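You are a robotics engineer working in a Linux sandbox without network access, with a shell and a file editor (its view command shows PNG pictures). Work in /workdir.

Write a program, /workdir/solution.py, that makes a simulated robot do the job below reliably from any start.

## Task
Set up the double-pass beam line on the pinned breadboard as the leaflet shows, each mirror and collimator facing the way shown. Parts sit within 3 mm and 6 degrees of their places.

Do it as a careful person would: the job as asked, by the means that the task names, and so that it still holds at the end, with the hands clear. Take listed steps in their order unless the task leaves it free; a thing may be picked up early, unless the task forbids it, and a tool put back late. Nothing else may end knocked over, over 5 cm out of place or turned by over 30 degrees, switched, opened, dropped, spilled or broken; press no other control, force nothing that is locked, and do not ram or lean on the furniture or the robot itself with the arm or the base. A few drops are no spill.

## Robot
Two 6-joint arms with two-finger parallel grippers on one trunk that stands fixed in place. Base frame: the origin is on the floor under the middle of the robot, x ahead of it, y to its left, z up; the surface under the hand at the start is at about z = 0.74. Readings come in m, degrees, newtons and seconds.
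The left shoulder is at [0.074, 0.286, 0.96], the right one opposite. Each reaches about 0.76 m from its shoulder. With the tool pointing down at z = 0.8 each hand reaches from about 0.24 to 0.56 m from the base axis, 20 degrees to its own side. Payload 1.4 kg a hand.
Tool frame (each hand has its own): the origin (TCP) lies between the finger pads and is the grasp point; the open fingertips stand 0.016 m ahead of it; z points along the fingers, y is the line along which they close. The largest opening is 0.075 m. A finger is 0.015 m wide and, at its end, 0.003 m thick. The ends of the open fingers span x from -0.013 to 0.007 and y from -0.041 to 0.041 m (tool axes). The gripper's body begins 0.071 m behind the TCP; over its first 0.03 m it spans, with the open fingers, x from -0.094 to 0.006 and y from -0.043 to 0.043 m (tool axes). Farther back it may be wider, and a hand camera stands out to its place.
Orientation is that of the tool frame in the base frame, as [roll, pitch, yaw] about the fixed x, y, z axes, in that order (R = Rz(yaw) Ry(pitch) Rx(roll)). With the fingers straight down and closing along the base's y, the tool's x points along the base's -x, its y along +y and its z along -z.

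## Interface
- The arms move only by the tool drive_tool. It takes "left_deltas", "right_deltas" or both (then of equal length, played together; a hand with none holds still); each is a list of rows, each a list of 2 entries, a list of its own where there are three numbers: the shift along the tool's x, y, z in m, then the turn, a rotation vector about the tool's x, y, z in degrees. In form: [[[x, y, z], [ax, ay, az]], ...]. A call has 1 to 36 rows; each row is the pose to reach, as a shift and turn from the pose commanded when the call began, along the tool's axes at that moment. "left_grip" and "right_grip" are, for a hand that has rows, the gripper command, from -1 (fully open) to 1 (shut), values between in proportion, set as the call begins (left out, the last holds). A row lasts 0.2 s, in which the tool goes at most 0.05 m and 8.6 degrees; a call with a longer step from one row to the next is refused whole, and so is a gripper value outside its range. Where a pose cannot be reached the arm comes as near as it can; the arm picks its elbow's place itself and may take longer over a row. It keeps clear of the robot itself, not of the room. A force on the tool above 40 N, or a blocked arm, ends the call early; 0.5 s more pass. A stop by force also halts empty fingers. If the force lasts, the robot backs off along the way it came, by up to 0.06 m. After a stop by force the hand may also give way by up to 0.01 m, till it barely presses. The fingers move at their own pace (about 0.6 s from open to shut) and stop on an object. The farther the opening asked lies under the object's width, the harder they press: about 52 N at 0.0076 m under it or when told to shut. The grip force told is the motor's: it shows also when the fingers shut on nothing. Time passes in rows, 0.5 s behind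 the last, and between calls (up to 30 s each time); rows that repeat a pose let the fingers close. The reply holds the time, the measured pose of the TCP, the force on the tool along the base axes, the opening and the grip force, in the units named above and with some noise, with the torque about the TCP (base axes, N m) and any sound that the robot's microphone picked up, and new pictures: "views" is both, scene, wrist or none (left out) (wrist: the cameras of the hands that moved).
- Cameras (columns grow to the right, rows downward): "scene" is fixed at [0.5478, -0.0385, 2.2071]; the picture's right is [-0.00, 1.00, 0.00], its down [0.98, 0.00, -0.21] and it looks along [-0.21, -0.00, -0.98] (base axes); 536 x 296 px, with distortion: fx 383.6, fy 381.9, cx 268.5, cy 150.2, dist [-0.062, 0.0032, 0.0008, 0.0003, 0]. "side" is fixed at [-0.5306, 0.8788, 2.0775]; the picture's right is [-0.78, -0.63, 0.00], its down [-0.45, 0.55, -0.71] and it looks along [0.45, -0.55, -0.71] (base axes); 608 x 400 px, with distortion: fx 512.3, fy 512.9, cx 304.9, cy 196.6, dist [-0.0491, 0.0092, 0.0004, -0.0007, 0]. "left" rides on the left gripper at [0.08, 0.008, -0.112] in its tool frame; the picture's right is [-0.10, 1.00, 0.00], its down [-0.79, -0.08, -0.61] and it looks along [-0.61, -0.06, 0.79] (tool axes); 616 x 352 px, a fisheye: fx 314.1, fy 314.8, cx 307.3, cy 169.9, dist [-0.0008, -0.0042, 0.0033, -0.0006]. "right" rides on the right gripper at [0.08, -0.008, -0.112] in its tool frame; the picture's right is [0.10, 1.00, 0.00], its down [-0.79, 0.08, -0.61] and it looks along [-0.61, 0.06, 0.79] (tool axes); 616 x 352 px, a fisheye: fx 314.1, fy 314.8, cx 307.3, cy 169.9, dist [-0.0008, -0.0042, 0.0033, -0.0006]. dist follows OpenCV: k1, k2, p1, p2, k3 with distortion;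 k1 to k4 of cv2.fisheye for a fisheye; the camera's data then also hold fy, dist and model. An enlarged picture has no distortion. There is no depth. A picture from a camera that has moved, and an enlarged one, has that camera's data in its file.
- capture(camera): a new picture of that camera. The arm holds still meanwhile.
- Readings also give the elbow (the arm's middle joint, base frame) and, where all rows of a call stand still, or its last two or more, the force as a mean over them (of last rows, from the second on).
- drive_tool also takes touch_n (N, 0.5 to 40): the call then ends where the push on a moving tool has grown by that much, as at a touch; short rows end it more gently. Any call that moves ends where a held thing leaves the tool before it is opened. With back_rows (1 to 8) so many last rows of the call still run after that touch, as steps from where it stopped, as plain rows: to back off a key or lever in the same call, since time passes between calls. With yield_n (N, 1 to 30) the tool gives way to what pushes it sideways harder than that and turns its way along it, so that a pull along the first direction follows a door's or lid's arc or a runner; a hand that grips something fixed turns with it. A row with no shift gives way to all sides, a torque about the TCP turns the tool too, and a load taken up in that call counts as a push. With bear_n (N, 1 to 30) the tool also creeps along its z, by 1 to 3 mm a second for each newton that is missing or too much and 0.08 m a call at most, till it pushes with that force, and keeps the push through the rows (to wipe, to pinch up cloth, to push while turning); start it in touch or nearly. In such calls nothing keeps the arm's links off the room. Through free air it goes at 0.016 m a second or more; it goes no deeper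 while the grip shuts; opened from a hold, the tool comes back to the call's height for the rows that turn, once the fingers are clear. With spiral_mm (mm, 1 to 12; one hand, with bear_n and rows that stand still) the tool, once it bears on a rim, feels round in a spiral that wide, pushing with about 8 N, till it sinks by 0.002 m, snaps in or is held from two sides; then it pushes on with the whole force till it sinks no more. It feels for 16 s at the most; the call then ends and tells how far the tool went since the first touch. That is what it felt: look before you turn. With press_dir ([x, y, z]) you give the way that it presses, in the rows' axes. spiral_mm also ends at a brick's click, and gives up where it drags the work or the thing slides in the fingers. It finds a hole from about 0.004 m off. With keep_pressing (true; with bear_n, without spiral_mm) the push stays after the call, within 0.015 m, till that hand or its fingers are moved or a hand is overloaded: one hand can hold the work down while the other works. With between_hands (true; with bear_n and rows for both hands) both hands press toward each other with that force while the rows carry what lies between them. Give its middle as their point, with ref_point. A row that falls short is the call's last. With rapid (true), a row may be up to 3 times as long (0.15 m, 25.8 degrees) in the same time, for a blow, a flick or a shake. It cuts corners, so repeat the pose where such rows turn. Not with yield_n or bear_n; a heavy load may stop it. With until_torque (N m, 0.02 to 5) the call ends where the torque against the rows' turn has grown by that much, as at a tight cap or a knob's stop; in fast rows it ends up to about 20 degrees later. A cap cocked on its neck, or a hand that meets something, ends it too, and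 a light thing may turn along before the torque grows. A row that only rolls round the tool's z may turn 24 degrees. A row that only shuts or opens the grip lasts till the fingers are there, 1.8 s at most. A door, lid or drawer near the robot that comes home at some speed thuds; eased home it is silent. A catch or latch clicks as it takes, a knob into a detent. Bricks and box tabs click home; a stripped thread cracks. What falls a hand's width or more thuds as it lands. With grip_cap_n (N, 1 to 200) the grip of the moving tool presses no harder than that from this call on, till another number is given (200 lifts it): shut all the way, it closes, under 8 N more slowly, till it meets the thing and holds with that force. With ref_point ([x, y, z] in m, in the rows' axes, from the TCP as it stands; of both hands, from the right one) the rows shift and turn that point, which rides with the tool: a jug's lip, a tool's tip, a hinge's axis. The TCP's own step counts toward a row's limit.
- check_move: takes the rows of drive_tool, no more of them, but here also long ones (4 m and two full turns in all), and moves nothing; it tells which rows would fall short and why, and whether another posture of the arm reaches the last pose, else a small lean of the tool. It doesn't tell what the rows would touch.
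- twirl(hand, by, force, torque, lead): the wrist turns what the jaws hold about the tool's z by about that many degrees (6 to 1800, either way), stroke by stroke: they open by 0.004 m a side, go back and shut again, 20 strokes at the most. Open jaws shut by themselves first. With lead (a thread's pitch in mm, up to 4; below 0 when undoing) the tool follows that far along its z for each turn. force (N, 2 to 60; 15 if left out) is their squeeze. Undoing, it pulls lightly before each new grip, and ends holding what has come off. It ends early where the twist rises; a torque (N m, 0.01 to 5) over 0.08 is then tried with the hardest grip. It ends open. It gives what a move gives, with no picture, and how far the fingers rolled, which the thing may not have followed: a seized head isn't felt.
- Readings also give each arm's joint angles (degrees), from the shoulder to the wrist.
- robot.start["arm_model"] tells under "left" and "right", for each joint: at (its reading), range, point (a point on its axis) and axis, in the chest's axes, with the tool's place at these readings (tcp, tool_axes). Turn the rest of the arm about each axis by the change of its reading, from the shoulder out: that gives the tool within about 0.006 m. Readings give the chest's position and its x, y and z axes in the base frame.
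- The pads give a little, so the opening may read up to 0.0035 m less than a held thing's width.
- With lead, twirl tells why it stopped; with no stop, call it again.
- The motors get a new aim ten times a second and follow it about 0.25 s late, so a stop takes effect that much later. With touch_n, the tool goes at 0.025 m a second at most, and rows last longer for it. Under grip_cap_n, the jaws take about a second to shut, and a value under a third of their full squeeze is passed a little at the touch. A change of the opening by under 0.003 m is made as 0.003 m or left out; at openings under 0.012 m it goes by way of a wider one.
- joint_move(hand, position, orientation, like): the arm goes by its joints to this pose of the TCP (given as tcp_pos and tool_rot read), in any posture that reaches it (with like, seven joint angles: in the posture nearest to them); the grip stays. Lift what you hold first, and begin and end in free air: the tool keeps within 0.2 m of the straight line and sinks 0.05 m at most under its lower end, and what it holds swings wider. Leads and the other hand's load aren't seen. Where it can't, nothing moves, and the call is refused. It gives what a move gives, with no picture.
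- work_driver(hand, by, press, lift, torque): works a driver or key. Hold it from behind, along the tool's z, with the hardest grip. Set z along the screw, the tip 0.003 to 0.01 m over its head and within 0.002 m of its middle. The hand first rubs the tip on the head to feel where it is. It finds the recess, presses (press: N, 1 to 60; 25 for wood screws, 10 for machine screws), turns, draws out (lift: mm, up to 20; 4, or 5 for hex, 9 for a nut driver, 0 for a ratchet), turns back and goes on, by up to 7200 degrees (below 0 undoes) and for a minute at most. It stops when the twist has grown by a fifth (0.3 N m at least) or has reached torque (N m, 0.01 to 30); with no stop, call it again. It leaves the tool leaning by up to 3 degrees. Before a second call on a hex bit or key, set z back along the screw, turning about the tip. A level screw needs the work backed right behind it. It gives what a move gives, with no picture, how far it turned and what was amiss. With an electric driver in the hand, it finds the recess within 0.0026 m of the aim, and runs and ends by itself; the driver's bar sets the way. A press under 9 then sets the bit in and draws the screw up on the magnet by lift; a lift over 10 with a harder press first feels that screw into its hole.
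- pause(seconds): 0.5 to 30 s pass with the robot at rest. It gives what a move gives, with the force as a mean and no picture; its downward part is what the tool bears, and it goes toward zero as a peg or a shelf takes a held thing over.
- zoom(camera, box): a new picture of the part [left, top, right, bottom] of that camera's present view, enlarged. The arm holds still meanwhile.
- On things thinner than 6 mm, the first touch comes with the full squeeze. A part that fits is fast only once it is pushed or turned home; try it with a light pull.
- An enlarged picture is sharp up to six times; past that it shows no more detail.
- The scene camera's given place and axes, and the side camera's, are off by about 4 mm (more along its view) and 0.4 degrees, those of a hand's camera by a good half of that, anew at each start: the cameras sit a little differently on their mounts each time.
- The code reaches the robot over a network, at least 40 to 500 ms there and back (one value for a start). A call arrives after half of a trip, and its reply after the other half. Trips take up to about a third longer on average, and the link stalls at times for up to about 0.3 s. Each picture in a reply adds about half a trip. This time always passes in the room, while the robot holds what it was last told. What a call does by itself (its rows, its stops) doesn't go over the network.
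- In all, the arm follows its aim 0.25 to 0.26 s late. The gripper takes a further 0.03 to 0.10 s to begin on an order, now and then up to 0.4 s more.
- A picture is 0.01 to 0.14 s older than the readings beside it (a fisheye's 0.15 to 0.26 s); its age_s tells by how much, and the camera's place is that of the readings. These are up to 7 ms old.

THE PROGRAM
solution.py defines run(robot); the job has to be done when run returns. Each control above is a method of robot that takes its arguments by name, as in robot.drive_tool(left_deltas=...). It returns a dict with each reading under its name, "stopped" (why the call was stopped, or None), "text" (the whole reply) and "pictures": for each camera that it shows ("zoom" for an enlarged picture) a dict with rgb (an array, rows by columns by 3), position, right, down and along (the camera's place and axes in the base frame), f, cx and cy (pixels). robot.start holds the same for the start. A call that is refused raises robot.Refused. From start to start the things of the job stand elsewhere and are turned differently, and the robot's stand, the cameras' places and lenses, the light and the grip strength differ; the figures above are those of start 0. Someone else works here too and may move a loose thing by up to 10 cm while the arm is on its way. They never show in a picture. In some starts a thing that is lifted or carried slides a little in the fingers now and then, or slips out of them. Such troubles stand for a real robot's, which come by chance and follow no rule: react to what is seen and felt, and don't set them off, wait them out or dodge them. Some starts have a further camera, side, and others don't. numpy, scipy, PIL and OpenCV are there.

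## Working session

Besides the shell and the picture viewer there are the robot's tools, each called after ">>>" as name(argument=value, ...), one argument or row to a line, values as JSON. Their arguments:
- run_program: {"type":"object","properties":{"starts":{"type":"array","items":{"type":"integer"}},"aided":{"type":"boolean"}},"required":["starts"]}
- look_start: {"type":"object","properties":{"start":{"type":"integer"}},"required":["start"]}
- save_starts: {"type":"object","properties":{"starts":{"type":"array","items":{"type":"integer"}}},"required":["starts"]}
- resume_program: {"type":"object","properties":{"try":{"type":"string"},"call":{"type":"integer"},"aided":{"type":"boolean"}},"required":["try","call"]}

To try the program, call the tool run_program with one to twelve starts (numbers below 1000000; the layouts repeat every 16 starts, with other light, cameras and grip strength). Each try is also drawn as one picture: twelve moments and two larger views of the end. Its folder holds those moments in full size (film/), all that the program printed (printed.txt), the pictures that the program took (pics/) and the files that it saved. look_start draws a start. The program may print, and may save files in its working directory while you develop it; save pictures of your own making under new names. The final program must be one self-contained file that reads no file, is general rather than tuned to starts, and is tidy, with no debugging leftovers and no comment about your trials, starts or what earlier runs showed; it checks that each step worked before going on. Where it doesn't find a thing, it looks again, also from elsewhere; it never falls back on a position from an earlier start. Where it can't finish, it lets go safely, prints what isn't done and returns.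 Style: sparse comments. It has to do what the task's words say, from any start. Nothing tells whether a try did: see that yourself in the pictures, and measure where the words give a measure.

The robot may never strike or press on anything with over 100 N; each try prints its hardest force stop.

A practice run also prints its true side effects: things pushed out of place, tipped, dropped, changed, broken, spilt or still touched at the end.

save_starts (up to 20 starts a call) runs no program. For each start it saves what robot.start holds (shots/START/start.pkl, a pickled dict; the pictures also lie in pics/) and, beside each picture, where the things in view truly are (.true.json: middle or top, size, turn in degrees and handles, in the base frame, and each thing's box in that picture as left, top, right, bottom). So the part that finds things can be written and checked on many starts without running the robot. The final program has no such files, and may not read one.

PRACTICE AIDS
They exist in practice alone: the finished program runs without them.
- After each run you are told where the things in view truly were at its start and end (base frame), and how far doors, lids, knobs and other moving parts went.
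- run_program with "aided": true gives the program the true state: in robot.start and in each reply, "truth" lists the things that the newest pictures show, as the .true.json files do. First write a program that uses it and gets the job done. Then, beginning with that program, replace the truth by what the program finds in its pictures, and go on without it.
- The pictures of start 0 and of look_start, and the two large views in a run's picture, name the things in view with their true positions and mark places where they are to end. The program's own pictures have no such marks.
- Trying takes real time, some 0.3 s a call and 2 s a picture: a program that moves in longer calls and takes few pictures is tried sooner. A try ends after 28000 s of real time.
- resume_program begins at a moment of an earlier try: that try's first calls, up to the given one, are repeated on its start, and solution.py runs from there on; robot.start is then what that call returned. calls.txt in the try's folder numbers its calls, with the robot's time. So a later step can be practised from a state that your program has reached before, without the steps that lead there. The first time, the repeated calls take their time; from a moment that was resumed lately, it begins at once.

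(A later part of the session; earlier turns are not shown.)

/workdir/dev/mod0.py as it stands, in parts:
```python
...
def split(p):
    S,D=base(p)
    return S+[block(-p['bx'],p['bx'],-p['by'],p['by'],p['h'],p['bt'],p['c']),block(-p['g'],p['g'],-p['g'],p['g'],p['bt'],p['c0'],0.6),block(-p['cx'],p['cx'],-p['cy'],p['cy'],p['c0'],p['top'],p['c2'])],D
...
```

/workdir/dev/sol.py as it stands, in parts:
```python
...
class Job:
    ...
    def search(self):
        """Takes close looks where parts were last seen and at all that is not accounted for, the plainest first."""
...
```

>>> run_program(
  starts=[101,107,102,103,104,98],
  aided=true,
)

```text
start 101: the program ran to its end; ended at 3607 s after 1809 calls; force stops 0; side effects: none; picture: runs/031_start101/film.png
truly, at the start (base frame, m): input collimator middle [0.643, 0.183, 0.763], turned 134.0 degrees; isolator middle [0.377, -0.109, 0.762], turned 100.0 degrees; splitter block middle [0.327, 0.025, 0.762], turned -112.0 degrees; modulator middle [0.327, -0.26, 0.766], turned 127.0 degrees; iris mount middle [0.585, 0.245, 0.767], turned 93.0 degrees; end mirror middle [0.471, 0.204, 0.763], turned 105.0 degrees; folding mirror middle [0.434, -0.333, 0.763], turned -36.0 degrees; shutter block middle [0.396, 0.21, 0.763], turned -27.0 degrees; output collimator middle [0.406, -0.172, 0.763], turned 120.0 degrees; slotted holder middle [0.558, 0.183, 0.757], turned 89.0 degrees; slotted holder middle [0.751, 0.181, 0.757], turned 60.0 degrees; slotted holder middle [0.39, 0.298, 0.757], turned 88.0 degrees; slotted holder middle [0.412, -0.021, 0.757], turned -137.0 degrees; half-wave plate middle [0.589, -0.374, 0.77], turned -90.0 degrees; framed lens middle [0.589, -0.326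, 0.77], turned -90.0 degrees; quarter-wave plate middle [0.517, -0.326, 0.77], turned -90.0 degrees
truly, at the end (base frame, m): input collimator middle [0.601, 0.112, 0.775], turned -90.0 degrees; isolator middle [0.601, 0.066, 0.774], turned -91.0 degrees; splitter block middle [0.601, -0.018, 0.774], turned 90.0 degrees; modulator middle [0.601, -0.06, 0.778], turned 90.0 degrees; iris mount middle [0.601, -0.186, 0.779], turned -90.0 degrees; end mirror middle [0.601, -0.23, 0.775], turned -90.0 degrees; folding mirror middle [0.515, -0.014, 0.775], turned -90.0 degrees; shutter block middle [0.515, -0.144, 0.775], turned -90.0 degrees; output collimator middle [0.515, -0.232, 0.775], turned 90.0 degrees; slotted holder middle [0.601, 0.024, 0.769], turned 90.0 degrees; slotted holder middle [0.601, -0.102, 0.769], turned 90.0 degrees; slotted holder middle [0.515, -0.081, 0.769], turned 91.0 degrees; slotted holder middle [0.601, -0.144, 0.769], turned 90.0 degrees; half-wave plate middle [0.602, 0.024, 0.784], turned 90.0 degrees; framed lens middle [0.602, -0.102, 0.784], turned -90.0 degrees; quarter-wave plate middle [0.601, -0.144, 0.784], turned -90.0 degrees
dropped
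dropped
the splitter is not where it was seen
dropped
the red frame did not go home
the red frame is not where it was seen
dropped
dropped
dropped
the blue frame did not go home
the green frame did not go home

start 107: the program ran to its end; ended at 2625 s after 1458 calls; force stops 0; side effects: none; picture: runs/031_start107/film.png
truly, at the start (base frame, m): input collimator middle [0.502, 0.361, 0.763], turned -19.0 degrees; isolator middle [0.626, 0.193, 0.762], turned 40.0 degrees; splitter block middle [0.358, 0.287, 0.762], turned 154.0 degrees; modulator middle [0.336, -0.102, 0.766], turned 59.0 degrees; iris mount middle [0.308, 0.179, 0.767], turned 3.0 degrees; end mirror middle [0.414, 0.384, 0.763], turned 22.0 degrees; folding mirror middle [0.308, -0.027, 0.763], turned -59.0 degrees; shutter block middle [0.336, 0.364, 0.763], turned -124.0 degrees; output collimator middle [0.367, 0.081, 0.763], turned 75.0 degrees; slotted holder middle [0.338, 0.445, 0.757], turned 164.0 degrees; slotted holder middle [0.382, 0.147, 0.757], turned -62.0 degrees; slotted holder middle [0.536, 0.421, 0.757], turned -89.0 degrees; slotted holder middle [0.368, 0.212, 0.757], turned 94.0 degrees; half-wave plate middle [0.539, -0.224, 0.77], turned -90.0 degrees; framed lens middle [0.539, -0.176, 0.77], turned -90.0 degrees; quarter-wave plate middle [0.467, -0.176, 0.77], turned -90.0 degrees
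truly, at the end (base frame, m): input collimator middle [0.551, 0.262, 0.775], turned -90.0 degrees; isolator middle [0.551, 0.216, 0.774], turned 90.0 degrees; splitter block middle [0.551, 0.132, 0.774], turned 90.0 degrees; modulator middle [0.551, 0.09, 0.778], turned 90.0 degrees; iris mount middle [0.551, -0.036, 0.779], turned -90.0 degrees; end mirror middle [0.551, -0.08, 0.775], turned -90.0 degrees; folding mirror middle [0.465, 0.136, 0.775], turned -90.0 degrees; shutter block middle [0.465, 0.006, 0.775], turned -90.0 degrees; output collimator middle [0.465, -0.082, 0.775], turned 90.0 degrees; slotted holder middle [0.465, 0.069, 0.769], turned -90.0 degrees; slotted holder middle [0.551, 0.048, 0.769], turned -90.0 degrees; slotted holder middle [0.551, 0.006, 0.769], turned -90.0 degrees; slotted holder middle [0.551, 0.174, 0.769], turned 90.0 degrees; half-wave plate middle [0.551, 0.174, 0.784], turned -90.0 degrees; framed lens middle [0.551, 0.048, 0.784], turned -90.0 degrees; quarter-wave plate middle [0.55, 0.007, 0.784], turned 90.0 degrees
dropped
the holder is not where it was seen
dropped
the holder did not go home
dropped
dropped
dropped
the yellow frame is not where it was seen
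dropped
the green frame did not go home

start 102: the program ran to its end; ended at 2603 s after 1319 calls; force stops 0; side effects: none; picture: runs/031_start102/film.png
truly, at the start (base frame, m): input collimator middle [0.468, -0.06, 0.763], turned -131.0 degrees; isolator middle [0.727, 0.093, 0.762], turned 106.0 degrees; splitter block middle [0.388, -0.1, 0.762], turned -108.0 degrees; modulator middle [0.396, -0.279, 0.766], turned -36.0 degrees; iris mount middle [0.406, 0.078, 0.767], turned 79.0 degrees; end mirror middle [0.496, 0.187, 0.763], turned -175.0 degrees; folding mirror middle [0.482, -0.375, 0.763], turned -132.0 degrees; shutter block middle [0.572, 0.195, 0.763], turned 110.0 degrees; output collimator middle [0.477, -0.148, 0.763], turned -129.0 degrees; slotted holder middle [0.473, 0.05, 0.757], turned -158.0 degrees; slotted holder middle [0.461, 0.274, 0.757], turned -116.0 degrees; slotted holder middle [0.666, 0.173, 0.757], turned -104.0 degrees; slotted holder middle [0.393, -0.186, 0.757], turned 93.0 degrees; half-wave plate middle [0.639, -0.374, 0.77], turned -90.0 degrees; framed lens middle [0.639, -0.326, 0.77], turned -90.0 degrees; quarter-wave plate middle [0.567, -0.326, 0.77], turned -90.0 degrees
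truly, at the end (base frame, m): input collimator middle [0.651, 0.112, 0.775], turned -90.0 degrees; isolator middle [0.651, 0.066, 0.774], turned 90.0 degrees; splitter block middle [0.651, -0.018, 0.774], turned -90.0 degrees; modulator middle [0.651, -0.06, 0.778], turned -90.0 degrees; iris mount middle [0.651, -0.186, 0.779], turned 90.0 degrees; end mirror middle [0.651, -0.23, 0.775], turned -90.0 degrees; folding mirror middle [0.565, -0.014, 0.775], turned -89.0 degrees; shutter block middle [0.565, -0.144, 0.775], turned 90.0 degrees; output collimator middle [0.565, -0.232, 0.775], turned 90.0 degrees; slotted holder middle [0.651, -0.102, 0.769], turned 90.0 degrees; slotted holder middle [0.651, 0.024, 0.769], turned -90.0 degrees; slotted holder middle [0.565, -0.081, 0.769], turned -90.0 degrees; slotted holder middle [0.651, -0.144, 0.769], turned 90.0 degrees; half-wave plate middle [0.651, 0.023, 0.784], turned -90.0 degrees; framed lens middle [0.75, -0.33, 0.743], turned 26.0 degrees; quarter-wave plate middle [0.651, -0.144, 0.784], turned -89.0 degrees
dropped
the end mirror has shifted too much in the fingers
dropped
dropped
dropped
dropped
dropped
the fingers did not get round the yellow frame
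not done: the blue frame at x 43, y -42 mm on the breadboard

start 103: the program ran to its end; ended at 2128 s after 1104 calls; force stops 0; side effects: none; picture: runs/031_start103/film.png
truly, at the start (base frame, m): input collimator middle [0.486, 0.159, 0.763], turned -172.0 degrees; isolator middle [0.266, -0.239, 0.762], turned -114.0 degrees; splitter block middle [0.401, 0.23, 0.762], turned 118.0 degrees; modulator middle [0.584, -0.324, 0.766], turned -148.0 degrees; iris mount middle [0.271, 0.034, 0.767], turned 38.0 degrees; end mirror middle [0.381, 0.144, 0.763], turned 63.0 degrees; folding mirror middle [0.246, -0.413, 0.763], turned -160.0 degrees; shutter block middle [0.229, 0.166, 0.763], turned -13.0 degrees; output collimator middle [0.316, -0.152, 0.763], turned -30.0 degrees; slotted holder middle [0.286, -0.037, 0.757], turned 82.0 degrees; slotted holder middle [0.325, 0.258, 0.757], turned 49.0 degrees; slotted holder middle [0.556, 0.224, 0.757], turned -137.0 degrees; slotted holder middle [0.289, -0.315, 0.757], turned 42.0 degrees; half-wave plate middle [0.489, -0.424, 0.77], turned -90.0 degrees; framed lens middle [0.489, -0.376, 0.77], turned -90.0 degrees; quarter-wave plate middle [0.417, -0.376, 0.77], turned -90.0 degrees
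truly, at the end (base frame, m): input collimator middle [0.501, 0.062, 0.775], turned -90.0 degrees; isolator middle [0.501, 0.016, 0.774], turned -90.0 degrees; splitter block middle [0.501, -0.068, 0.774], turned 90.0 degrees; modulator middle [0.501, -0.11, 0.778], turned -90.0 degrees; iris mount middle [0.501, -0.236, 0.779], turned -90.0 degrees; end mirror middle [0.501, -0.28, 0.775], turned -90.0 degrees; folding mirror middle [0.415, -0.064, 0.775], turned -90.0 degrees; shutter block middle [0.415, -0.194, 0.775], turned 90.0 degrees; output collimator middle [0.415, -0.282, 0.775], turned 90.0 degrees; slotted holder middle [0.501, -0.152, 0.769], turned 90.0 degrees; slotted holder middle [0.501, -0.026, 0.769], turned 90.0 degrees; slotted holder middle [0.415, -0.131, 0.769], turned 90.0 degrees; slotted holder middle [0.501, -0.194, 0.769], turned 90.0 degrees; half-wave plate middle [0.501, -0.026, 0.784], turned -90.0 degrees; framed lens middle [0.501, -0.152, 0.784], turned -90.0 degrees; quarter-wave plate middle [0.501, -0.194, 0.784], turned -90.0 degrees
dropped
dropped
dropped
dropped
dropped
dropped
the yellow frame is not where it was seen

start 104: the program ran to its end; ended at 3512 s after 1746 calls; force stops 0; side effects: none; picture: runs/031_start104/film.png
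truly, at the start (base frame, m): input collimator middle [0.518, 0.397, 0.763], turned 83.0 degrees; isolator middle [0.439, 0.04, 0.762], turned -175.0 degrees; splitter block middle [0.326, 0.149, 0.762], turned -39.0 degrees; modulator middle [0.431, 0.19, 0.766], turned 63.0 degrees; iris mount middle [0.36, -0.086, 0.767], turned 162.0 degrees; end mirror middle [0.376, 0.33, 0.763], turned 90.0 degrees; folding mirror middle [0.657, -0.193, 0.763], turned -145.0 degrees; shutter block middle [0.357, 0.059, 0.763], turned 71.0 degrees; output collimator middle [0.678, -0.096, 0.763], turned -23.0 degrees; slotted holder middle [0.618, 0.311, 0.757], turned -84.0 degrees; slotted holder middle [0.504, 0.318, 0.757], turned -168.0 degrees; slotted holder middle [0.648, 0.38, 0.757], turned 46.0 degrees; slotted holder middle [0.444, 0.269, 0.757], turned 89.0 degrees; half-wave plate middle [0.589, -0.274, 0.77], turned -90.0 degrees; framed lens middle [0.589, -0.226, 0.77], turned -90.0 degrees; quarter-wave plate middle [0.517, -0.226, 0.77], turned -90.0 degrees
truly, at the end (base frame, m): input collimator middle [0.601, 0.212, 0.775], turned -90.0 degrees; isolator middle [0.601, 0.166, 0.774], turned -90.0 degrees; splitter block middle [0.601, 0.082, 0.774], turned -90.0 degrees; modulator middle [0.601, 0.04, 0.778], turned 90.0 degrees; iris mount middle [0.601, -0.086, 0.779], turned 90.0 degrees; end mirror middle [0.601, -0.13, 0.775], turned -90.0 degrees; folding mirror middle [0.515, 0.086, 0.775], turned -90.0 degrees; shutter block middle [0.515, -0.044, 0.775], turned 90.0 degrees; output collimator middle [0.515, -0.132, 0.775], turned 90.0 degrees; slotted holder middle [0.601, -0.002, 0.769], turned -90.0 degrees; slotted holder middle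 [0.601, 0.124, 0.769], turned -90.0 degrees; slotted holder middle [0.515, 0.019, 0.769], turned -90.0 degrees; slotted holder middle [0.601, -0.044, 0.769], turned 90.0 degrees; half-wave plate middle [0.601, 0.124, 0.784], turned -90.0 degrees; framed lens middle [0.601, -0.002, 0.784], turned -90.0 degrees; quarter-wave plate middle [0.357, -0.105, 0.753], turned -68.0 degrees
dropped
dropped
the input collimator did not go home
dropped
dropped
dropped
the yellow frame is not where it was seen
the yellow frame is not where it was seen
the yellow frame is not where it was seen
the yellow frame is not where it was seen
the yellow frame is not where it was seen
the yellow frame is not where it was seen
the yellow frame is not where it was seen
dropped
the green frame is not where it was seen
the green frame did not go home
not done: the yellow frame at x 43, y -84 mm on the breadboard

start 98: the program ran to its end; ended at 2416 s after 1210 calls; force stops 0; side effects: none; picture: runs/031_start98/film.png
truly, at the start (base frame, m): input collimator middle [0.701, 0.263, 0.763], turned -1.0 degrees; isolator middle [0.389, -0.033, 0.762], turned -32.0 degrees; splitter block middle [0.335, 0.172, 0.762], turned -156.0 degrees; modulator middle [0.396, -0.355, 0.766], turned 106.0 degrees; iris mount middle [0.356, 0.036, 0.767], turned -77.0 degrees; end mirror middle [0.436, 0.296, 0.763], turned 135.0 degrees; folding mirror middle [0.32, -0.216, 0.763], turned -137.0 degrees; shutter block middle [0.36, -0.136, 0.763], turned -42.0 degrees; output collimator middle [0.419, -0.243, 0.763], turned -153.0 degrees; slotted holder middle [0.446, 0.065, 0.757], turned -56.0 degrees; slotted holder middle [0.419, 0.217, 0.757], turned 58.0 degrees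; slotted holder middle [0.399, 0.143, 0.757], turned 11.0 degrees; slotted holder middle [0.534, 0.336, 0.757], turned -2.0 degrees; half-wave plate middle [0.589, -0.324, 0.77], turned -90.0 degrees; framed lens middle [0.589, -0.276, 0.77], turned -90.0 degrees; quarter-wave plate middle [0.517, -0.276, 0.77], turned -90.0 degrees
truly, at the end (base frame, m): input collimator middle [0.601, 0.162, 0.775], turned -90.0 degrees; isolator middle [0.601, 0.116, 0.774], turned 90.0 degrees; splitter block middle [0.601, 0.032, 0.774], turned 90.0 degrees; modulator middle [0.601, -0.01, 0.778], turned -90.0 degrees; iris mount middle [0.601, -0.136, 0.779], turned -90.0 degrees; end mirror middle [0.601, -0.18, 0.775], turned -90.0 degrees; folding mirror middle [0.515, 0.036, 0.775], turned -90.0 degrees; shutter block middle [0.515, -0.094, 0.775], turned -90.0 degrees; output collimator middle [0.515, -0.182, 0.775], turned 90.0 degrees; slotted holder middle [0.601, -0.094, 0.769], turned -90.0 degrees; slotted holder middle [0.515, -0.031, 0.769], turned 90.0 degrees; slotted holder middle [0.601, 0.074, 0.769], turned 90.0 degrees; slotted holder middle [0.601, -0.052, 0.769], turned -90.0 degrees; half-wave plate middle [0.601, 0.074, 0.784], turned -90.0 degrees; framed lens middle [0.601, -0.052, 0.784], turned -90.0 degrees; quarter-wave plate middle [0.601, -0.094, 0.784], turned -90.0 degrees
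dropped
the modulator is not where it was seen
dropped
dropped
dropped
dropped
dropped
```

```bash
cd /workdir && cat > dev/t76.py <<'E'
import glob,re,sys
for p in sorted(glob.glob(f'/workdir/runs/{sys.argv[1]}_*/log.txt')):
    carry=None;ev=[]
    for l in open(p):
        if '== CARRY' in l: carry=l[9:].strip();ev=[];boards=[];hi=[]
        if carry is None: continue
        m=re.search(r"board \('([\d.]+) n",l)
        if m: boards.append(float(m.group(1)))
        if 'PRESS' in l: ev.append(l.split()[-1][0])
        if 'home_in' in l: hi.append(l.split()[3][0])
        if 'did not go home' in l and 'perform' in l: print(p[14:26],l.split()[0],carry,''.join(ev),''.join(hi),'board',min(boards),sorted(boards)[len(boards)//2],max(boards))
E
python3 dev/t76.py 031; python3 dev/t76.py '02[5-9]'; for r in 026 027 029 030 031; do echo $r $(cat runs/${r}_*/log.txt | grep -c 'home_in False') $(cat runs/${r}_*/log.txt | grep -c 'home_in True') $(cat runs/${r}_*/log.txt | grep -c 'PRESS False') $(cat runs/${r}_*/log.txt | grep -c 'PRESS True'); done
```

```text
031_start101 [1046 ('red fram>None r c4.7 tilt30/60 w26 room51/18', 'rest', 4, 0, [-185.0, -85.0])  TTTTTTFFFFTTTFFFFT board 0.14 0.19 0.25
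031_start101 [1519 ('blue fra>None r c3.5 tilt30/60 w26 room38/18', 'rest', 1, 0, [-185.0, -145.0])  TTTTFFFFTTTTTTTFT board 0.13 0.21 0.27
031_start101 [1723 ('green fr>None r c3.8 tilt30/60 w26 room60/18', 'rest', 1, 0, [-185.0, -295.0])  TTTTTFFFTTTTTTFFFFT board 0.1 0.18 0.47
031_start104 [594 ('input co>0 l c3.2 tilt40/40 w30 room44/6', 'rest', 0, 0, [-40.0, 355.0]) FFFFFFF TTTTTTTFFFFTFFFFT board 0.11 0.2 0.24
031_start104 [1610 ('green fr>None r c2.9 tilt40/50 w6 room42/56', 'rest', 3, 0, [-170.0, -40.0]) FFFFFFFFF TTTTTTTTTTTT board 0.63 0.66 0.72
031_start107 [674 ('holder>10 l c0.4 tilt10/10 w14 room76/48', 'rest', 0, 0, [-169.0, 354.0])  TTFFF board 0.63 0.65 0.66
031_start107 [1397 ('green fr>16 r c0.6 tilt26/25 w6 room85/29', 'rest', 0, 0, [-42.0, -314.0]) FFFFFFF TTFFFFTTTTTTTFFFFT board 0.6 0.63 0.64
025_start66/ [209 iris>7 r c0.5 tilt20/20 w7 room83/25 FFFFF TTTTTFFFFTTFFFFFFFFFFFF board 0.86 0.93 0.95
025_start69/ [367 holder>5 r c3.9 tilt55/55 w34 room18/17 FFFFFFFF TTTTTTTTTTT board 0.14 0.26 0.79
025_start71/ [670 green fr>16 r c0.4 tilt10/10 w6 room86/79 FFFFFFFFF TTTTTTTTTTTTT board 0.57 0.61 0.62
025_start72/ [746 green fr>16 r c0.5 tilt25/25 w6 room98/37 FFFFF TTFFFFTFFFFFFFFFTFFFFFF board 0.57 0.62 0.76
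025_start75/ [762 green fr>16 r c0.5 tilt25/25 w6 room87/29 FFF TTFFFFTTFFFFFFFFFFFFFFFFFTFFFFFFF board 0.57 0.65 0.66
026_start77/ [758 blue fra>14 r c0.4 tilt15/15 w6 room70/42 FFFFFFFFF TTTTTTTTTTTT board 0.32 0.62 0.65
026_start77/ [888 yellow f>15 r c0.4 tilt10/10 w6 room75/31 FFF TTTTT board 0.59 0.64 0.64
026_start81/ [543 output c>12 r c0.5 tilt10/10 w14 room32/72 FFF TTTTT board 0.67 0.68 0.71
026_start82/ [925 yellow f>15 r c0.6 tilt25/25 w6 room99/24 FFFFFFFFF TTTTTTTTTTTTTT board 0.3 0.64 0.65
026_start86/ [860 yellow f>15 r c0.9 tilt35/35 w6 room104/27 FFFFF TTTTTTT board 0.17 0.48 0.98
029_start105 [746 ('output c>12 r c0.5 tilt10/10 w14 room68/66', 'rest', 0, 0, [-185.0, -235.0]) F TTT board 0.58 0.58 0.6
029_start105 [936 ('red fram>13 r c2.7 tilt51/40 w6 room86/16', 'rest', 0, 0, [28.0, -314.0])  TTT board 0.61 0.61 0.61
029_start108 [1244 ('green fr>16 r c0.4 tilt16/10 w6 room75/76', 'rest', 0, 0, [-45.0, -313.0]) FFFFFFFFF TTTTTTTTTTTTT board 0.57 0.58 0.78
026 6 810 53 202
027 18 907 21 197
029 7 654 27 137
030 25 375 8 73
031 48 569 28 106
```

```bash
cd /workdir && awk '/DROPPED yellow/{f=1} f' runs/031_start104/log.txt | grep -v ' board\| load\|off goal\|reach\|home_in\|None$' | head -70 | cut -c1-170
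```

```text
[1038 1951s]  DROPPED yellow frame from 40 at [ -42. -266.]
[1038 1951s] !! perform: dropped
[1041 1956s]  sight holder 0.84 [-0.05  1.11  0.74 -0.03 -0.13 -0.41] z 0.7
[1041 1956s]  JUDGE holder 6 6 True
[1087 2008s]  identify [ -42. -266.] ['yellow frame'] ('yellow frame', array([ -22., -267.,    7.]), 3, 0.81)
[1089 2012s]  sight yellow frame 0.76 [ 1.81 -0.01 -2.03 -1.28 -0.11  1.62] z 7.0
[1089 2012s]  VERIFY yellow frame True
[1089 2012s] survey missing [] [('green ', -41, -313, -90, 0.68), ('yellow', -20, -265, 96, 0.81)]
[1089 2015s] 
== CARRY ('yellow f>None r c10.2 tilt10/10 w48 room50/81', 'rest', 3, 3, [-44.0, -268.0])
[1092 2024s]  sight yellow frame 0.14 [ -2.58   0.    48.44 179.93  -3.56  -0.76] z 7.0
[1093 2030s] 
== CARRY ('yellow f>None r c12.6 tilt9/10 w6 room62/51', 'rest', 3, 3, [-43.0, -255.0])
[1096 2037s]  sight yellow frame 0.12 [2.75 2.7  1.52 2.92 2.7  5.42] z 6.9
[1096 2038s] !! perform: the yellow frame is not where it was seen
[1139 2087s]  identify [ -42. -266.] ['yellow frame'] ('yellow frame', array([ -20., -265.,   10.]), 2, 0.85)
[1141 2090s]  sight yellow frame 0.76 [ 0.08 -3.34 -0.13 -4.44 -2.19  1.78] z 7.0
[1141 2090s]  VERIFY yellow frame True
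[1141 2090s] survey missing [] [('green ', -41, -313, -90, 0.68), ('yellow', -20, -265, -84, 0.85)]
[1141 2093s] 
== CARRY ('yellow f>None r c10.2 tilt10/10 w48 room50/81', 'rest', 2, 2, [-44.0, -268.0])
[1144 2101s]  sight yellow frame 0.24 [   2.17   -0.12   52.36 -179.98    0.08   -0.62] z 6.9
[1145 2106s] 
== CARRY ('yellow f>None r c13.2 tilt6/10 w48 room38/81', 'rest', 3, 3, [-42.0, -253.0])
[1149 2116s]  sight yellow frame 0.15 [ -1.36   1.27  45.95 178.54  -6.29   1.52] z 6.9
[1150 2120s] 
== CARRY ('yellow f>None r c8.6 tilt40/50 w6 room62/31', 'rest', 2, 0, [-47.0, -274.0])
[1153 2127s]  sight yellow frame 0.15 [  -1.3    -1.27   52.81 -179.66    6.53   -1.22] z 7.1
[1153 2128s] !! perform: the yellow frame is not where it was seen
[1200 2176s]  identify [ -47. -274.] ['yellow frame'] ('yellow frame', array([ -22., -267.,    7.]), 2, 0.81)
[1202 2178s]  sight yellow frame 0.78 [-1.74 -0.04 -1.87 -0.41  0.03  0.53] z 6.9
[1202 2178s]  VERIFY yellow frame True
[1202 2178s] survey missing [] [('green ', -41, -313, -90, 0.68), ('yellow', -20, -265, -84, 0.81)]
[1202 2181s] 
== CARRY ('yellow f>None r c19.2 tilt11/10 w48 room49/81', 'rest', 2, 2, [-44.0, -268.0])
[1205 2188s]  sight yellow frame 0.27 [   3.07   -1.66   51.66 -177.72   -2.     11.83] z 6.9
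[1206 2193s] 
== CARRY ('yellow f>None r c22.2 tilt6/10 w48 room38/81', 'rest', 3, 3, [-43.0, -253.0])
[1210 2204s]  sight yellow frame 0.15 [ -1.2    1.41  46.87 178.36  -6.61   1.86] z 6.9
[1211 2209s] 
== CARRY ('yellow f>None r c8.7 tilt40/50 w6 room62/26', 'rest', 3, 0, [-47.0, -274.0])
[1214 2216s]  sight yellow frame 0.14 [  1.4    1.13  53.4  179.44  -6.4   -1.17] z 7.2
[1214 2216s] !! perform: the yellow frame is not where it was seen
[1252 2250s]  identify [ -47. -274.] ['yellow frame'] ('yellow frame', array([ -51., -273.,   -6.]), 0, 0.47)
[1254 2254s]  sight yellow frame 0.15 [-0.11  2.3   0.12 -0.01  0.16  0.78] z -6.0
[1254 2255s] !! verify: the yellow frame is not where it was seen
[1259 2267s]  identify [ -47. -274.] ['yellow frame'] ('yellow frame', array([ -20., -265.,   10.]), 2, 0.81)
[1261 2270s]  sight yellow frame 0.76 [ 0.69 -3.39 -0.12 -4.53 -2.12  1.71] z 7.0
[1261 2270s]  VERIFY yellow frame True
[1261 2270s] survey missing [] [('green ', -41, -313, -90, 0.68), ('yellow', -20, -266, -84, 0.81)]
[1261 2273s] 
== CARRY ('yellow f>None r c28.2 tilt10/10 w48 room50/81', 'rest', 2, 2, [-43.0, -268.0])
[1264 2282s]  sight yellow frame 0.18 [ 2.4   0.19  5.09  0.26  0.02 -2.46] z 7.2
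[1265 2287s] 
== CARRY ('yellow f>None r c9.8 tilt39/50 w6 room66/31', 'rest', 2, 0, [-47.0, -256.0])
[1268 2294s]  sight yellow frame 0.10 [ 2.95 -1.   -1.12  1.52 -0.5  -5.47] z 6.9
[1268 2294s] !! perform: the yellow frame is not where it was seen
[1305 2323s]  sight yellow frame 0.30 [-1.15 -0.26 -0.1   0.   -0.15  0.07] z -6.0
[1305 2324s] !! verify: the yellow frame is not where it was seen
[1315 2340s]  identify [ -47. -274.] ['yellow frame'] ('yellow frame', array([ -51., -273.,   -6.]), 0, 0.47)
[1317 2345s]  sight yellow frame 0.19 [-0.11  1.91  0.08 -0.26 -1.2  -2.05] z -6.0
[1317 2345s] !! verify: the yellow frame is not where it was seen
[1322 2357s]  identify [ -47. -274.] ['yellow frame'] ('yellow frame', array([ -20., -265.,   11.]), 3, 0.8)
[1324 2360s]  sight yellow frame 0.75 [-0.51  3.61  0.44  4.81  2.19  1.73] z 7.0
[1324 2360s]  VERIFY yellow frame True
[1324 2360s] survey missing [] [('green ', -41, -313, -90, 0.68), ('yellow', -20, -265, 96, 0.8)]
[1324 2363s] 
== CARRY ('yellow f>None r c29.2 tilt10/10 w48 room50/81', 'rest', 3, 3, [-44.0, -268.0])
[1327 2371s]  sight yellow frame 0.24 [ -2.41   0.07  52.07 179.97  -0.09  -0.83] z 6.9
[1328 2376s] 
```

```bash
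cd /workdir && grep -h 'home_in False' runs/031_*/log.txt | awk '{print $5}' | sort -n | uniq -c;  grep -h 'home_in False' runs/02[679]_*/log.txt | awk '{print $5}' | sort -n | uniq -c; n=$(grep -n '^\[674 .*perform' runs/031_start107/log.txt | cut -d: -f1); sed -n "$((n-36)),$((n+3))p" runs/031_start107/log.txt | cut -c1-150
```

```text
     34 0
      1 1
      3 2
      1 3
      1 4
      8 10
     25 0
      2 1
      1 2
      1 3
      1 5
      1 10
[617 976s]  off goal [-0.02  0.72  0.53  0.45 -0.67 -0.51] corr [ 0.5   0.22 -0.4 ]
[617 976s]  PRESS True
[618 977s]  grip 26 -> 26.0
[621 982s]  board ('0.67 n1093', [-0.29, -0.3, 0.26, 0.02, -0.04, -0.0], [0.07, 0.04, 0.1, 0.05, 0.08, 0.03])
[621 982s]  sight shutter 0.76 [-0.01  0.23  0.58  0.03  0.2  -0.42] z 0.6
[621 982s]  JUDGE shutter 11 11 True
[621 982s] 
== CARRY ('holder>10 l c0.4 tilt10/10 w14 room76/48', 'rest', 0, 0, [-169.0, 354.0])
[624 988s]  sight holder 0.76 [ 1.55 -1.4  -0.15  0.17 -0.08  0.13] z -11.9
[626 991s]  reach mm [ 0.83  0.41 -0.4 ] give -0.016
[627 992s]  sight holder 0.81 [-0.55  0.28  0.23 -0.02  0.    0.01] z -11.7
[627 992s]  home_in True 0 nudges [-0.08  0.05 -0.34]
[628 994s]  reach mm [-2.43 -0.3  -1.31] give -0.012
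[629 995s]  home_in True 1 nudges [-0.   -0.11 -0.18]
[630 996s]  grip 0 -> 13.0
[633 1008s]  load 0.60 [0.0, 0.0, 0.0, -0.0, -0.0, -0.0]  UNSEEN
[635 1016s]  reach mm [ 3.13 -1.68  9.7 ] give -0.019
[636 1018s]  load 0.60 [-0.6, -0.0, 13.8, 0.4, -4.9, -0.2] SLID 
[636 1018s]  board ('0.63 n1093', [0.58, -0.38, -0.21, 0.03, -0.1, 0.01], [0.05, 0.02, 0.05, 0.04, 0.05, 0.03])
[636 1018s]  off goal [-2.68 -7.48  9.97 -6.61  1.15  0.32] corr [-0.58  0.38  0.3 ]
[639 1030s]  reach mm [ 2.98  0.31 -1.58] give -0.026
[640 1032s]  load 0.60 [-0.0, -0.0, 0.1, 0.1, -0.0, -0.2]  
[640 1032s]  board ('0.65 n1043', [0.27, 0.17, -0.18, 0.07, -0.05, -0.01], [0.04, 0.02, 0.05, 0.04, 0.05, 0.03])
[640 1032s]  off goal [-1.44 -5.09 11.68 -1.37  0.3   0.23] corr [-0.27 -0.18  0.24]
[650 1059s]  home_in False 10 nudges [-0.06  0.34 -0.25]
[651 1061s]  load 0.60 [-0.2, -0.0, 0.3, 0.1, -0.1, -0.2]  
[651 1061s]  board ('0.66 n1059', [-1.0, 0.15, -0.44, 0.08, 0.18, 0.01], [0.04, 0.03, 0.05, 0.04, 0.05, 0.03])
[651 1061s]  off goal [-0.98 -4.91 12.6  -1.13  0.71  0.31] corr [ 1.   -0.15  0.34]
[661 1088s]  home_in False 10 nudges [ 0.12  0.49 -0.35]
[662 1089s]  load 0.60 [-0.4, -0.0, 0.1, 0.1, -0.1, -0.1]  
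[662 1090s]  board ('0.65 n1063', [-0.44, 0.17, -0.12, 0.02, 0.09, 0.02], [0.04, 0.03, 0.06, 0.04, 0.05, 0.03])
[662 1090s]  off goal [-1.3  -4.41 13.86 -0.81  1.17  0.17] corr [ 0.43 -0.16  0.05]
[672 1116s]  home_in False 10 nudges [0.16 0.31 0.03]
[673 1117s]  load 0.80 [-2.3, 0.3, 2.8, -0.7, -9.3, 0.2] SLID 
[673 1117s]  board ('0.65 n1072', [-0.6, -1.07, -0.19, 0.0, 0.03, -0.12], [0.04, 0.03, 0.06, 0.04, 0.05, 0.03])
[673 1117s]  off goal [-0.8  -5.92 12.13 -9.88  0.48 -0.03] corr [0.65 0.98 0.17]
[674 1121s] !! perform: the holder did not go home
[677 1130s]  load 0.81 [0.1, -0.0, -0.3, 0.1, -0.1, -0.1]  
[679 1137s]  reach mm [-3.9   2.05  4.64] give -0.020
[680 1138s]  grip 26 -> 26.0
```

```bash
cd /workdir && awk '/green fr>16 r c0.6 tilt26/{f=1} f' runs/031_start107/log.txt | head -130 | grep -v ' board' | cut -c1-130 | head -90
```

```text
== CARRY ('green fr>16 r c0.6 tilt26/25 w6 room85/29', 'rest', 0, 0, [-42.0, -314.0])
[1292 2167s]  sight green frame 0.78 [-0.28  0.76 -0.26 -0.71 -0.32  0.11] z -6.7
[1294 2170s]  reach mm [1.63 0.39 2.15] give -0.015
[1295 2171s]  sight green frame 0.73 [ 0.04  0.93 -0.34  0.3   0.37 -0.29] z -7.0
[1295 2171s]  home_in True 0 nudges [ 0.31 -0.03  0.15]
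[1296 2172s]  reach mm [1.06 0.73 0.15] give -0.013
[1297 2174s]  home_in True 1 nudges [-0.03 -0.01 -0.07]
[1298 2175s]  grip 0 -> 5.0
[1301 2186s]  load 0.67 [2.6, -0.8, -11.9, 0.2, -1.9, -0.0] SLID 
[1303 2192s]  reach mm [ 6.22  6.47 12.07] give -0.013
[1304 2193s]  load 0.66 [-0.1, 0.1, 0.1, -0.0, -0.0, 0.1]  
[1304 2193s]  off goal [-7.61  6.85 44.22  1.81  2.05 -0.01] corr [-0.4  -0.33  0.23]
[1304 2193s]  home_in False 0 nudges [1.21 1.1  0.08]
[1305 2195s]  load 0.66 [-0.1, 0.1, 0.1, -0.0, -0.0, 0.1]  
[1305 2195s]  off goal [-7.58  6.89 44.18  1.8   2.04 -0.06] corr [-0.39 -0.37  0.21]
[1305 2195s]  home_in False 0 nudges [1.21 1.1  0.07]
[1306 2197s]  load 0.66 [-0.1, 0.1, 0.1, -0.0, -0.0, 0.1]  
[1306 2197s]  off goal [-7.57  6.91 44.18  1.81  2.05 -0.09] corr [-0.38 -0.41  0.21]
[1306 2197s]  home_in False 0 nudges [1.21 1.11 0.07]
[1307 2198s]  load 0.66 [-0.1, 0.1, 0.1, -0.0, -0.0, 0.0]  
[1307 2199s]  off goal [-7.54  6.9  44.19  1.81  2.03 -0.09] corr [-0.38 -0.44  0.21]
[1307 2199s]  home_in False 0 nudges [1.21 1.1  0.06]
[1310 2207s]  reach mm [0.49 1.03 2.85] give -0.013
[1311 2208s]  load 0.65 [-0.2, -0.2, 0.0, 0.3, -0.0, 0.0]  
[1311 2208s]  off goal [-2.21  1.89 35.21  1.03  0.18 -0.13] corr [ 0.11 -0.28  0.38]
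[1311 2208s]  home_in True 0 nudges [ 0.34  0.08 -0.04]
[1312 2210s]  load 0.64 [-0.4, -0.2, -0.2, 0.2, 0.0, 0.1]  
[1312 2210s]  off goal [-1.77  1.39 35.56  0.92  0.18 -0.16] corr [-0.48 -0.84  0.51]
[1314 2223s]  shake [-0.63 -0.68 -1.07]
[1316 2226s]  load 0.64 [-0.0, -0.1, 0.0, 0.2, -0.0, 0.0]  
[1316 2226s]  off goal [ 0.15 -0.9  27.02  0.27 -0.83  0.27] corr [ 0.34 -1.12  0.03]
[1316 2226s]  PRESS False
[1319 2236s]  reach mm [-0.55 -1.34 -4.35] give -0.039
[1320 2237s]  load 0.65 [-0.0, -0.2, 0.0, 0.2, -0.0, -0.0]  
[1320 2237s]  off goal [ 0.18 -0.42 28.02  0.26 -0.17  0.05] corr [-0.46 -0.9   0.04]
[1324 2248s]  home_in True 4 nudges [-0.15 -0.08 -0.  ]
[1325 2249s]  load 0.65 [-0.0, 0.1, 0.0, -0.1, -0.0, 0.1]  
[1325 2249s]  off goal [-1.39 -0.37 31.61  0.23  0.72  0.09] corr [-0.32 -0.43  0.21]
[1327 2262s]  shake [-0.29 -0.05 -0.87]
[1329 2265s]  load 0.68 [0.8, -0.2, -0.9, 0.2, 0.0, 0.0]  
[1329 2265s]  off goal [-0.04 -2.42 27.61 -0.31 -0.09  0.3 ] corr [-0.7  -0.35 -0.08]
[1329 2265s]  PRESS False
[1332 2274s]  reach mm [-0.88  0.46 -1.34] give -0.057
[1333 2275s]  load 0.66 [-0.0, -0.1, 0.0, 0.2, -0.0, -0.0]  
[1333 2276s]  off goal [-1.33 -1.29 31.18  0.28  0.27  0.25] corr [-0.29 -0.89 -0.06]
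[1336 2285s]  home_in True 3 nudges [-0.4   0.16  0.08]
[1337 2285s]  load 0.64 [-0.1, -0.3, 0.0, 0.4, -0.0, -0.0]  
[1337 2286s]  off goal [-1.59 -1.31 29.92  0.23  0.04  0.32] corr [ 0.38 -0.26  0.1 ]
[1339 2292s]  home_in True 2 nudges [-0.35 -0.06  0.12]
[1340 2292s]  load 0.64 [-0.0, -0.1, -0.0, 0.1, -0.0, 0.0]  
[1340 2293s]  off goal [-0.81 -2.8  30.36  0.02  0.06  0.36] corr [ 0.5  -0.32  0.32]
[1342 2306s]  shake [-0.81  0.86 -1.03]
[1344 2308s]  load 0.71 [0.3, -0.2, -0.4, 0.2, -0.0, -0.0]  
[1344 2308s]  off goal [-0.06 -4.05 26.98 -0.13 -0.62  0.54] corr [-0.12 -0.82 -0.01]
[1344 2308s]  PRESS False
[1347 2318s]  reach mm [2.62 3.96 4.58] give -0.057
[1348 2319s]  load 0.66 [-0.1, -0.1, 0.1, 0.2, -0.0, -0.0]  
[1348 2319s]  off goal [-5.01  3.59 37.02  1.15  1.29  0.03] corr [-0.45 -0.58  0.22]
[1352 2330s]  home_in True 4 nudges [ 0.01 -0.   -0.07]
[1353 2331s]  load 0.60 [-1.2, -0.1, -1.2, 0.1, 0.0, 0.0]  
[1353 2332s]  off goal [-1.41  1.99 34.64  0.54  0.69 -0.19] corr [-0.4  -0.13  0.43]
[1355 2344s]  shake [ 1.21  0.64 -0.8 ]
[1357 2346s]  load 0.65 [-0.1, -0.2, 0.0, 0.2, -0.0, 0.0]  
[1357 2347s]  off goal [-0.19  0.73 27.21 -0.01  0.07  0.08] corr [-0.61 -0.55 -0.08]
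[1357 2347s]  PRESS False
[1360 2356s]  reach mm [0.44 2.58 2.08] give -0.067
[1361 2357s]  load 0.60 [-1.3, -0.1, -1.1, 0.2, 0.0, 0.0]  
[1361 2357s]  off goal [-3.08 -1.13 36.21  0.48  0.94  0.2 ] corr [-0.33 -0.82  0.1 ]
[1362 2361s]  home_in True 1 nudges [ 0.33  0.12 -0.1 ]
[1363 2361s]  load 0.60 [-1.2, -0.2, -1.1, 0.2, 0.0, -0.0]  
[1363 2362s]  off goal [-1.98 -1.26 36.03  0.56  0.62  0.07] corr [-0.49 -0.72  0.02]
[1365 2375s]  shake [-0.36  0.41 -1.23]
[1367 2377s]  load 0.69 [-0.1, -0.1, -0.1, 0.2, -0.0, -0.0]  
[1367 2378s]  off goal [-0.41 -3.77 26.72  0.01 -0.41  0.44] corr [ 0.1  -0.93  0.29]
[1367 2378s]  PRESS False
[1370 2386s]  reach mm [-2.78 -2.24 -0.57] give -0.017
[1371 2387s]  load 0.65 [-0.1, -0.2, -0.0, 0.2, -0.0, -0.1]  
[1371 2388s]  off goal [ 0.86  0.38 32.38  0.16 -0.33 -0.5 ] corr [ 0.17 -0.53  0.4 ]
[1374 2395s]  home_in True 3 nudges [-0.23 -0.07 -0.1 ]
[1375 2396s]  load 0.65 [-0.1, -0.2, -0.0, 0.3, -0.0, -0.1]  
[1375 2396s]  off goal [-0.6   1.66 30.36  0.29  0.09 -0.5 ] corr [-0.33 -0.22  0.29]
[1377 2408s]  shake [-0.42 -0.12 -0.87]
[1379 2411s]  load 0.65 [-0.1, -0.2, -0.1, 0.3, -0.0, -0.0]  
[1379 2411s]  off goal [ 0.16  1.22 27.3  -0.18 -0.41 -0.31] corr [-0.32 -0.07 -0.02]
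[1379 2411s]  PRESS False
[1382 2420s]  reach mm [4.5  5.11 6.72] give -0.017
[1383 2421s]  load 0.65 [-0.3, -0.2, -0.1, 0.3, -0.0, -0.0]  
[1383 2421s]  off goal [-6.38  4.35 39.63  1.44  1.43  0.54] corr [-0.53 -0.22  0.07]
[1383 2422s]  home_in False 0 nudges [0.62 1.05 0.16]
[1384 2423s]  load 0.65 [-0.3, -0.2, -0.1, 0.3, -0.0, -0.0]  
```

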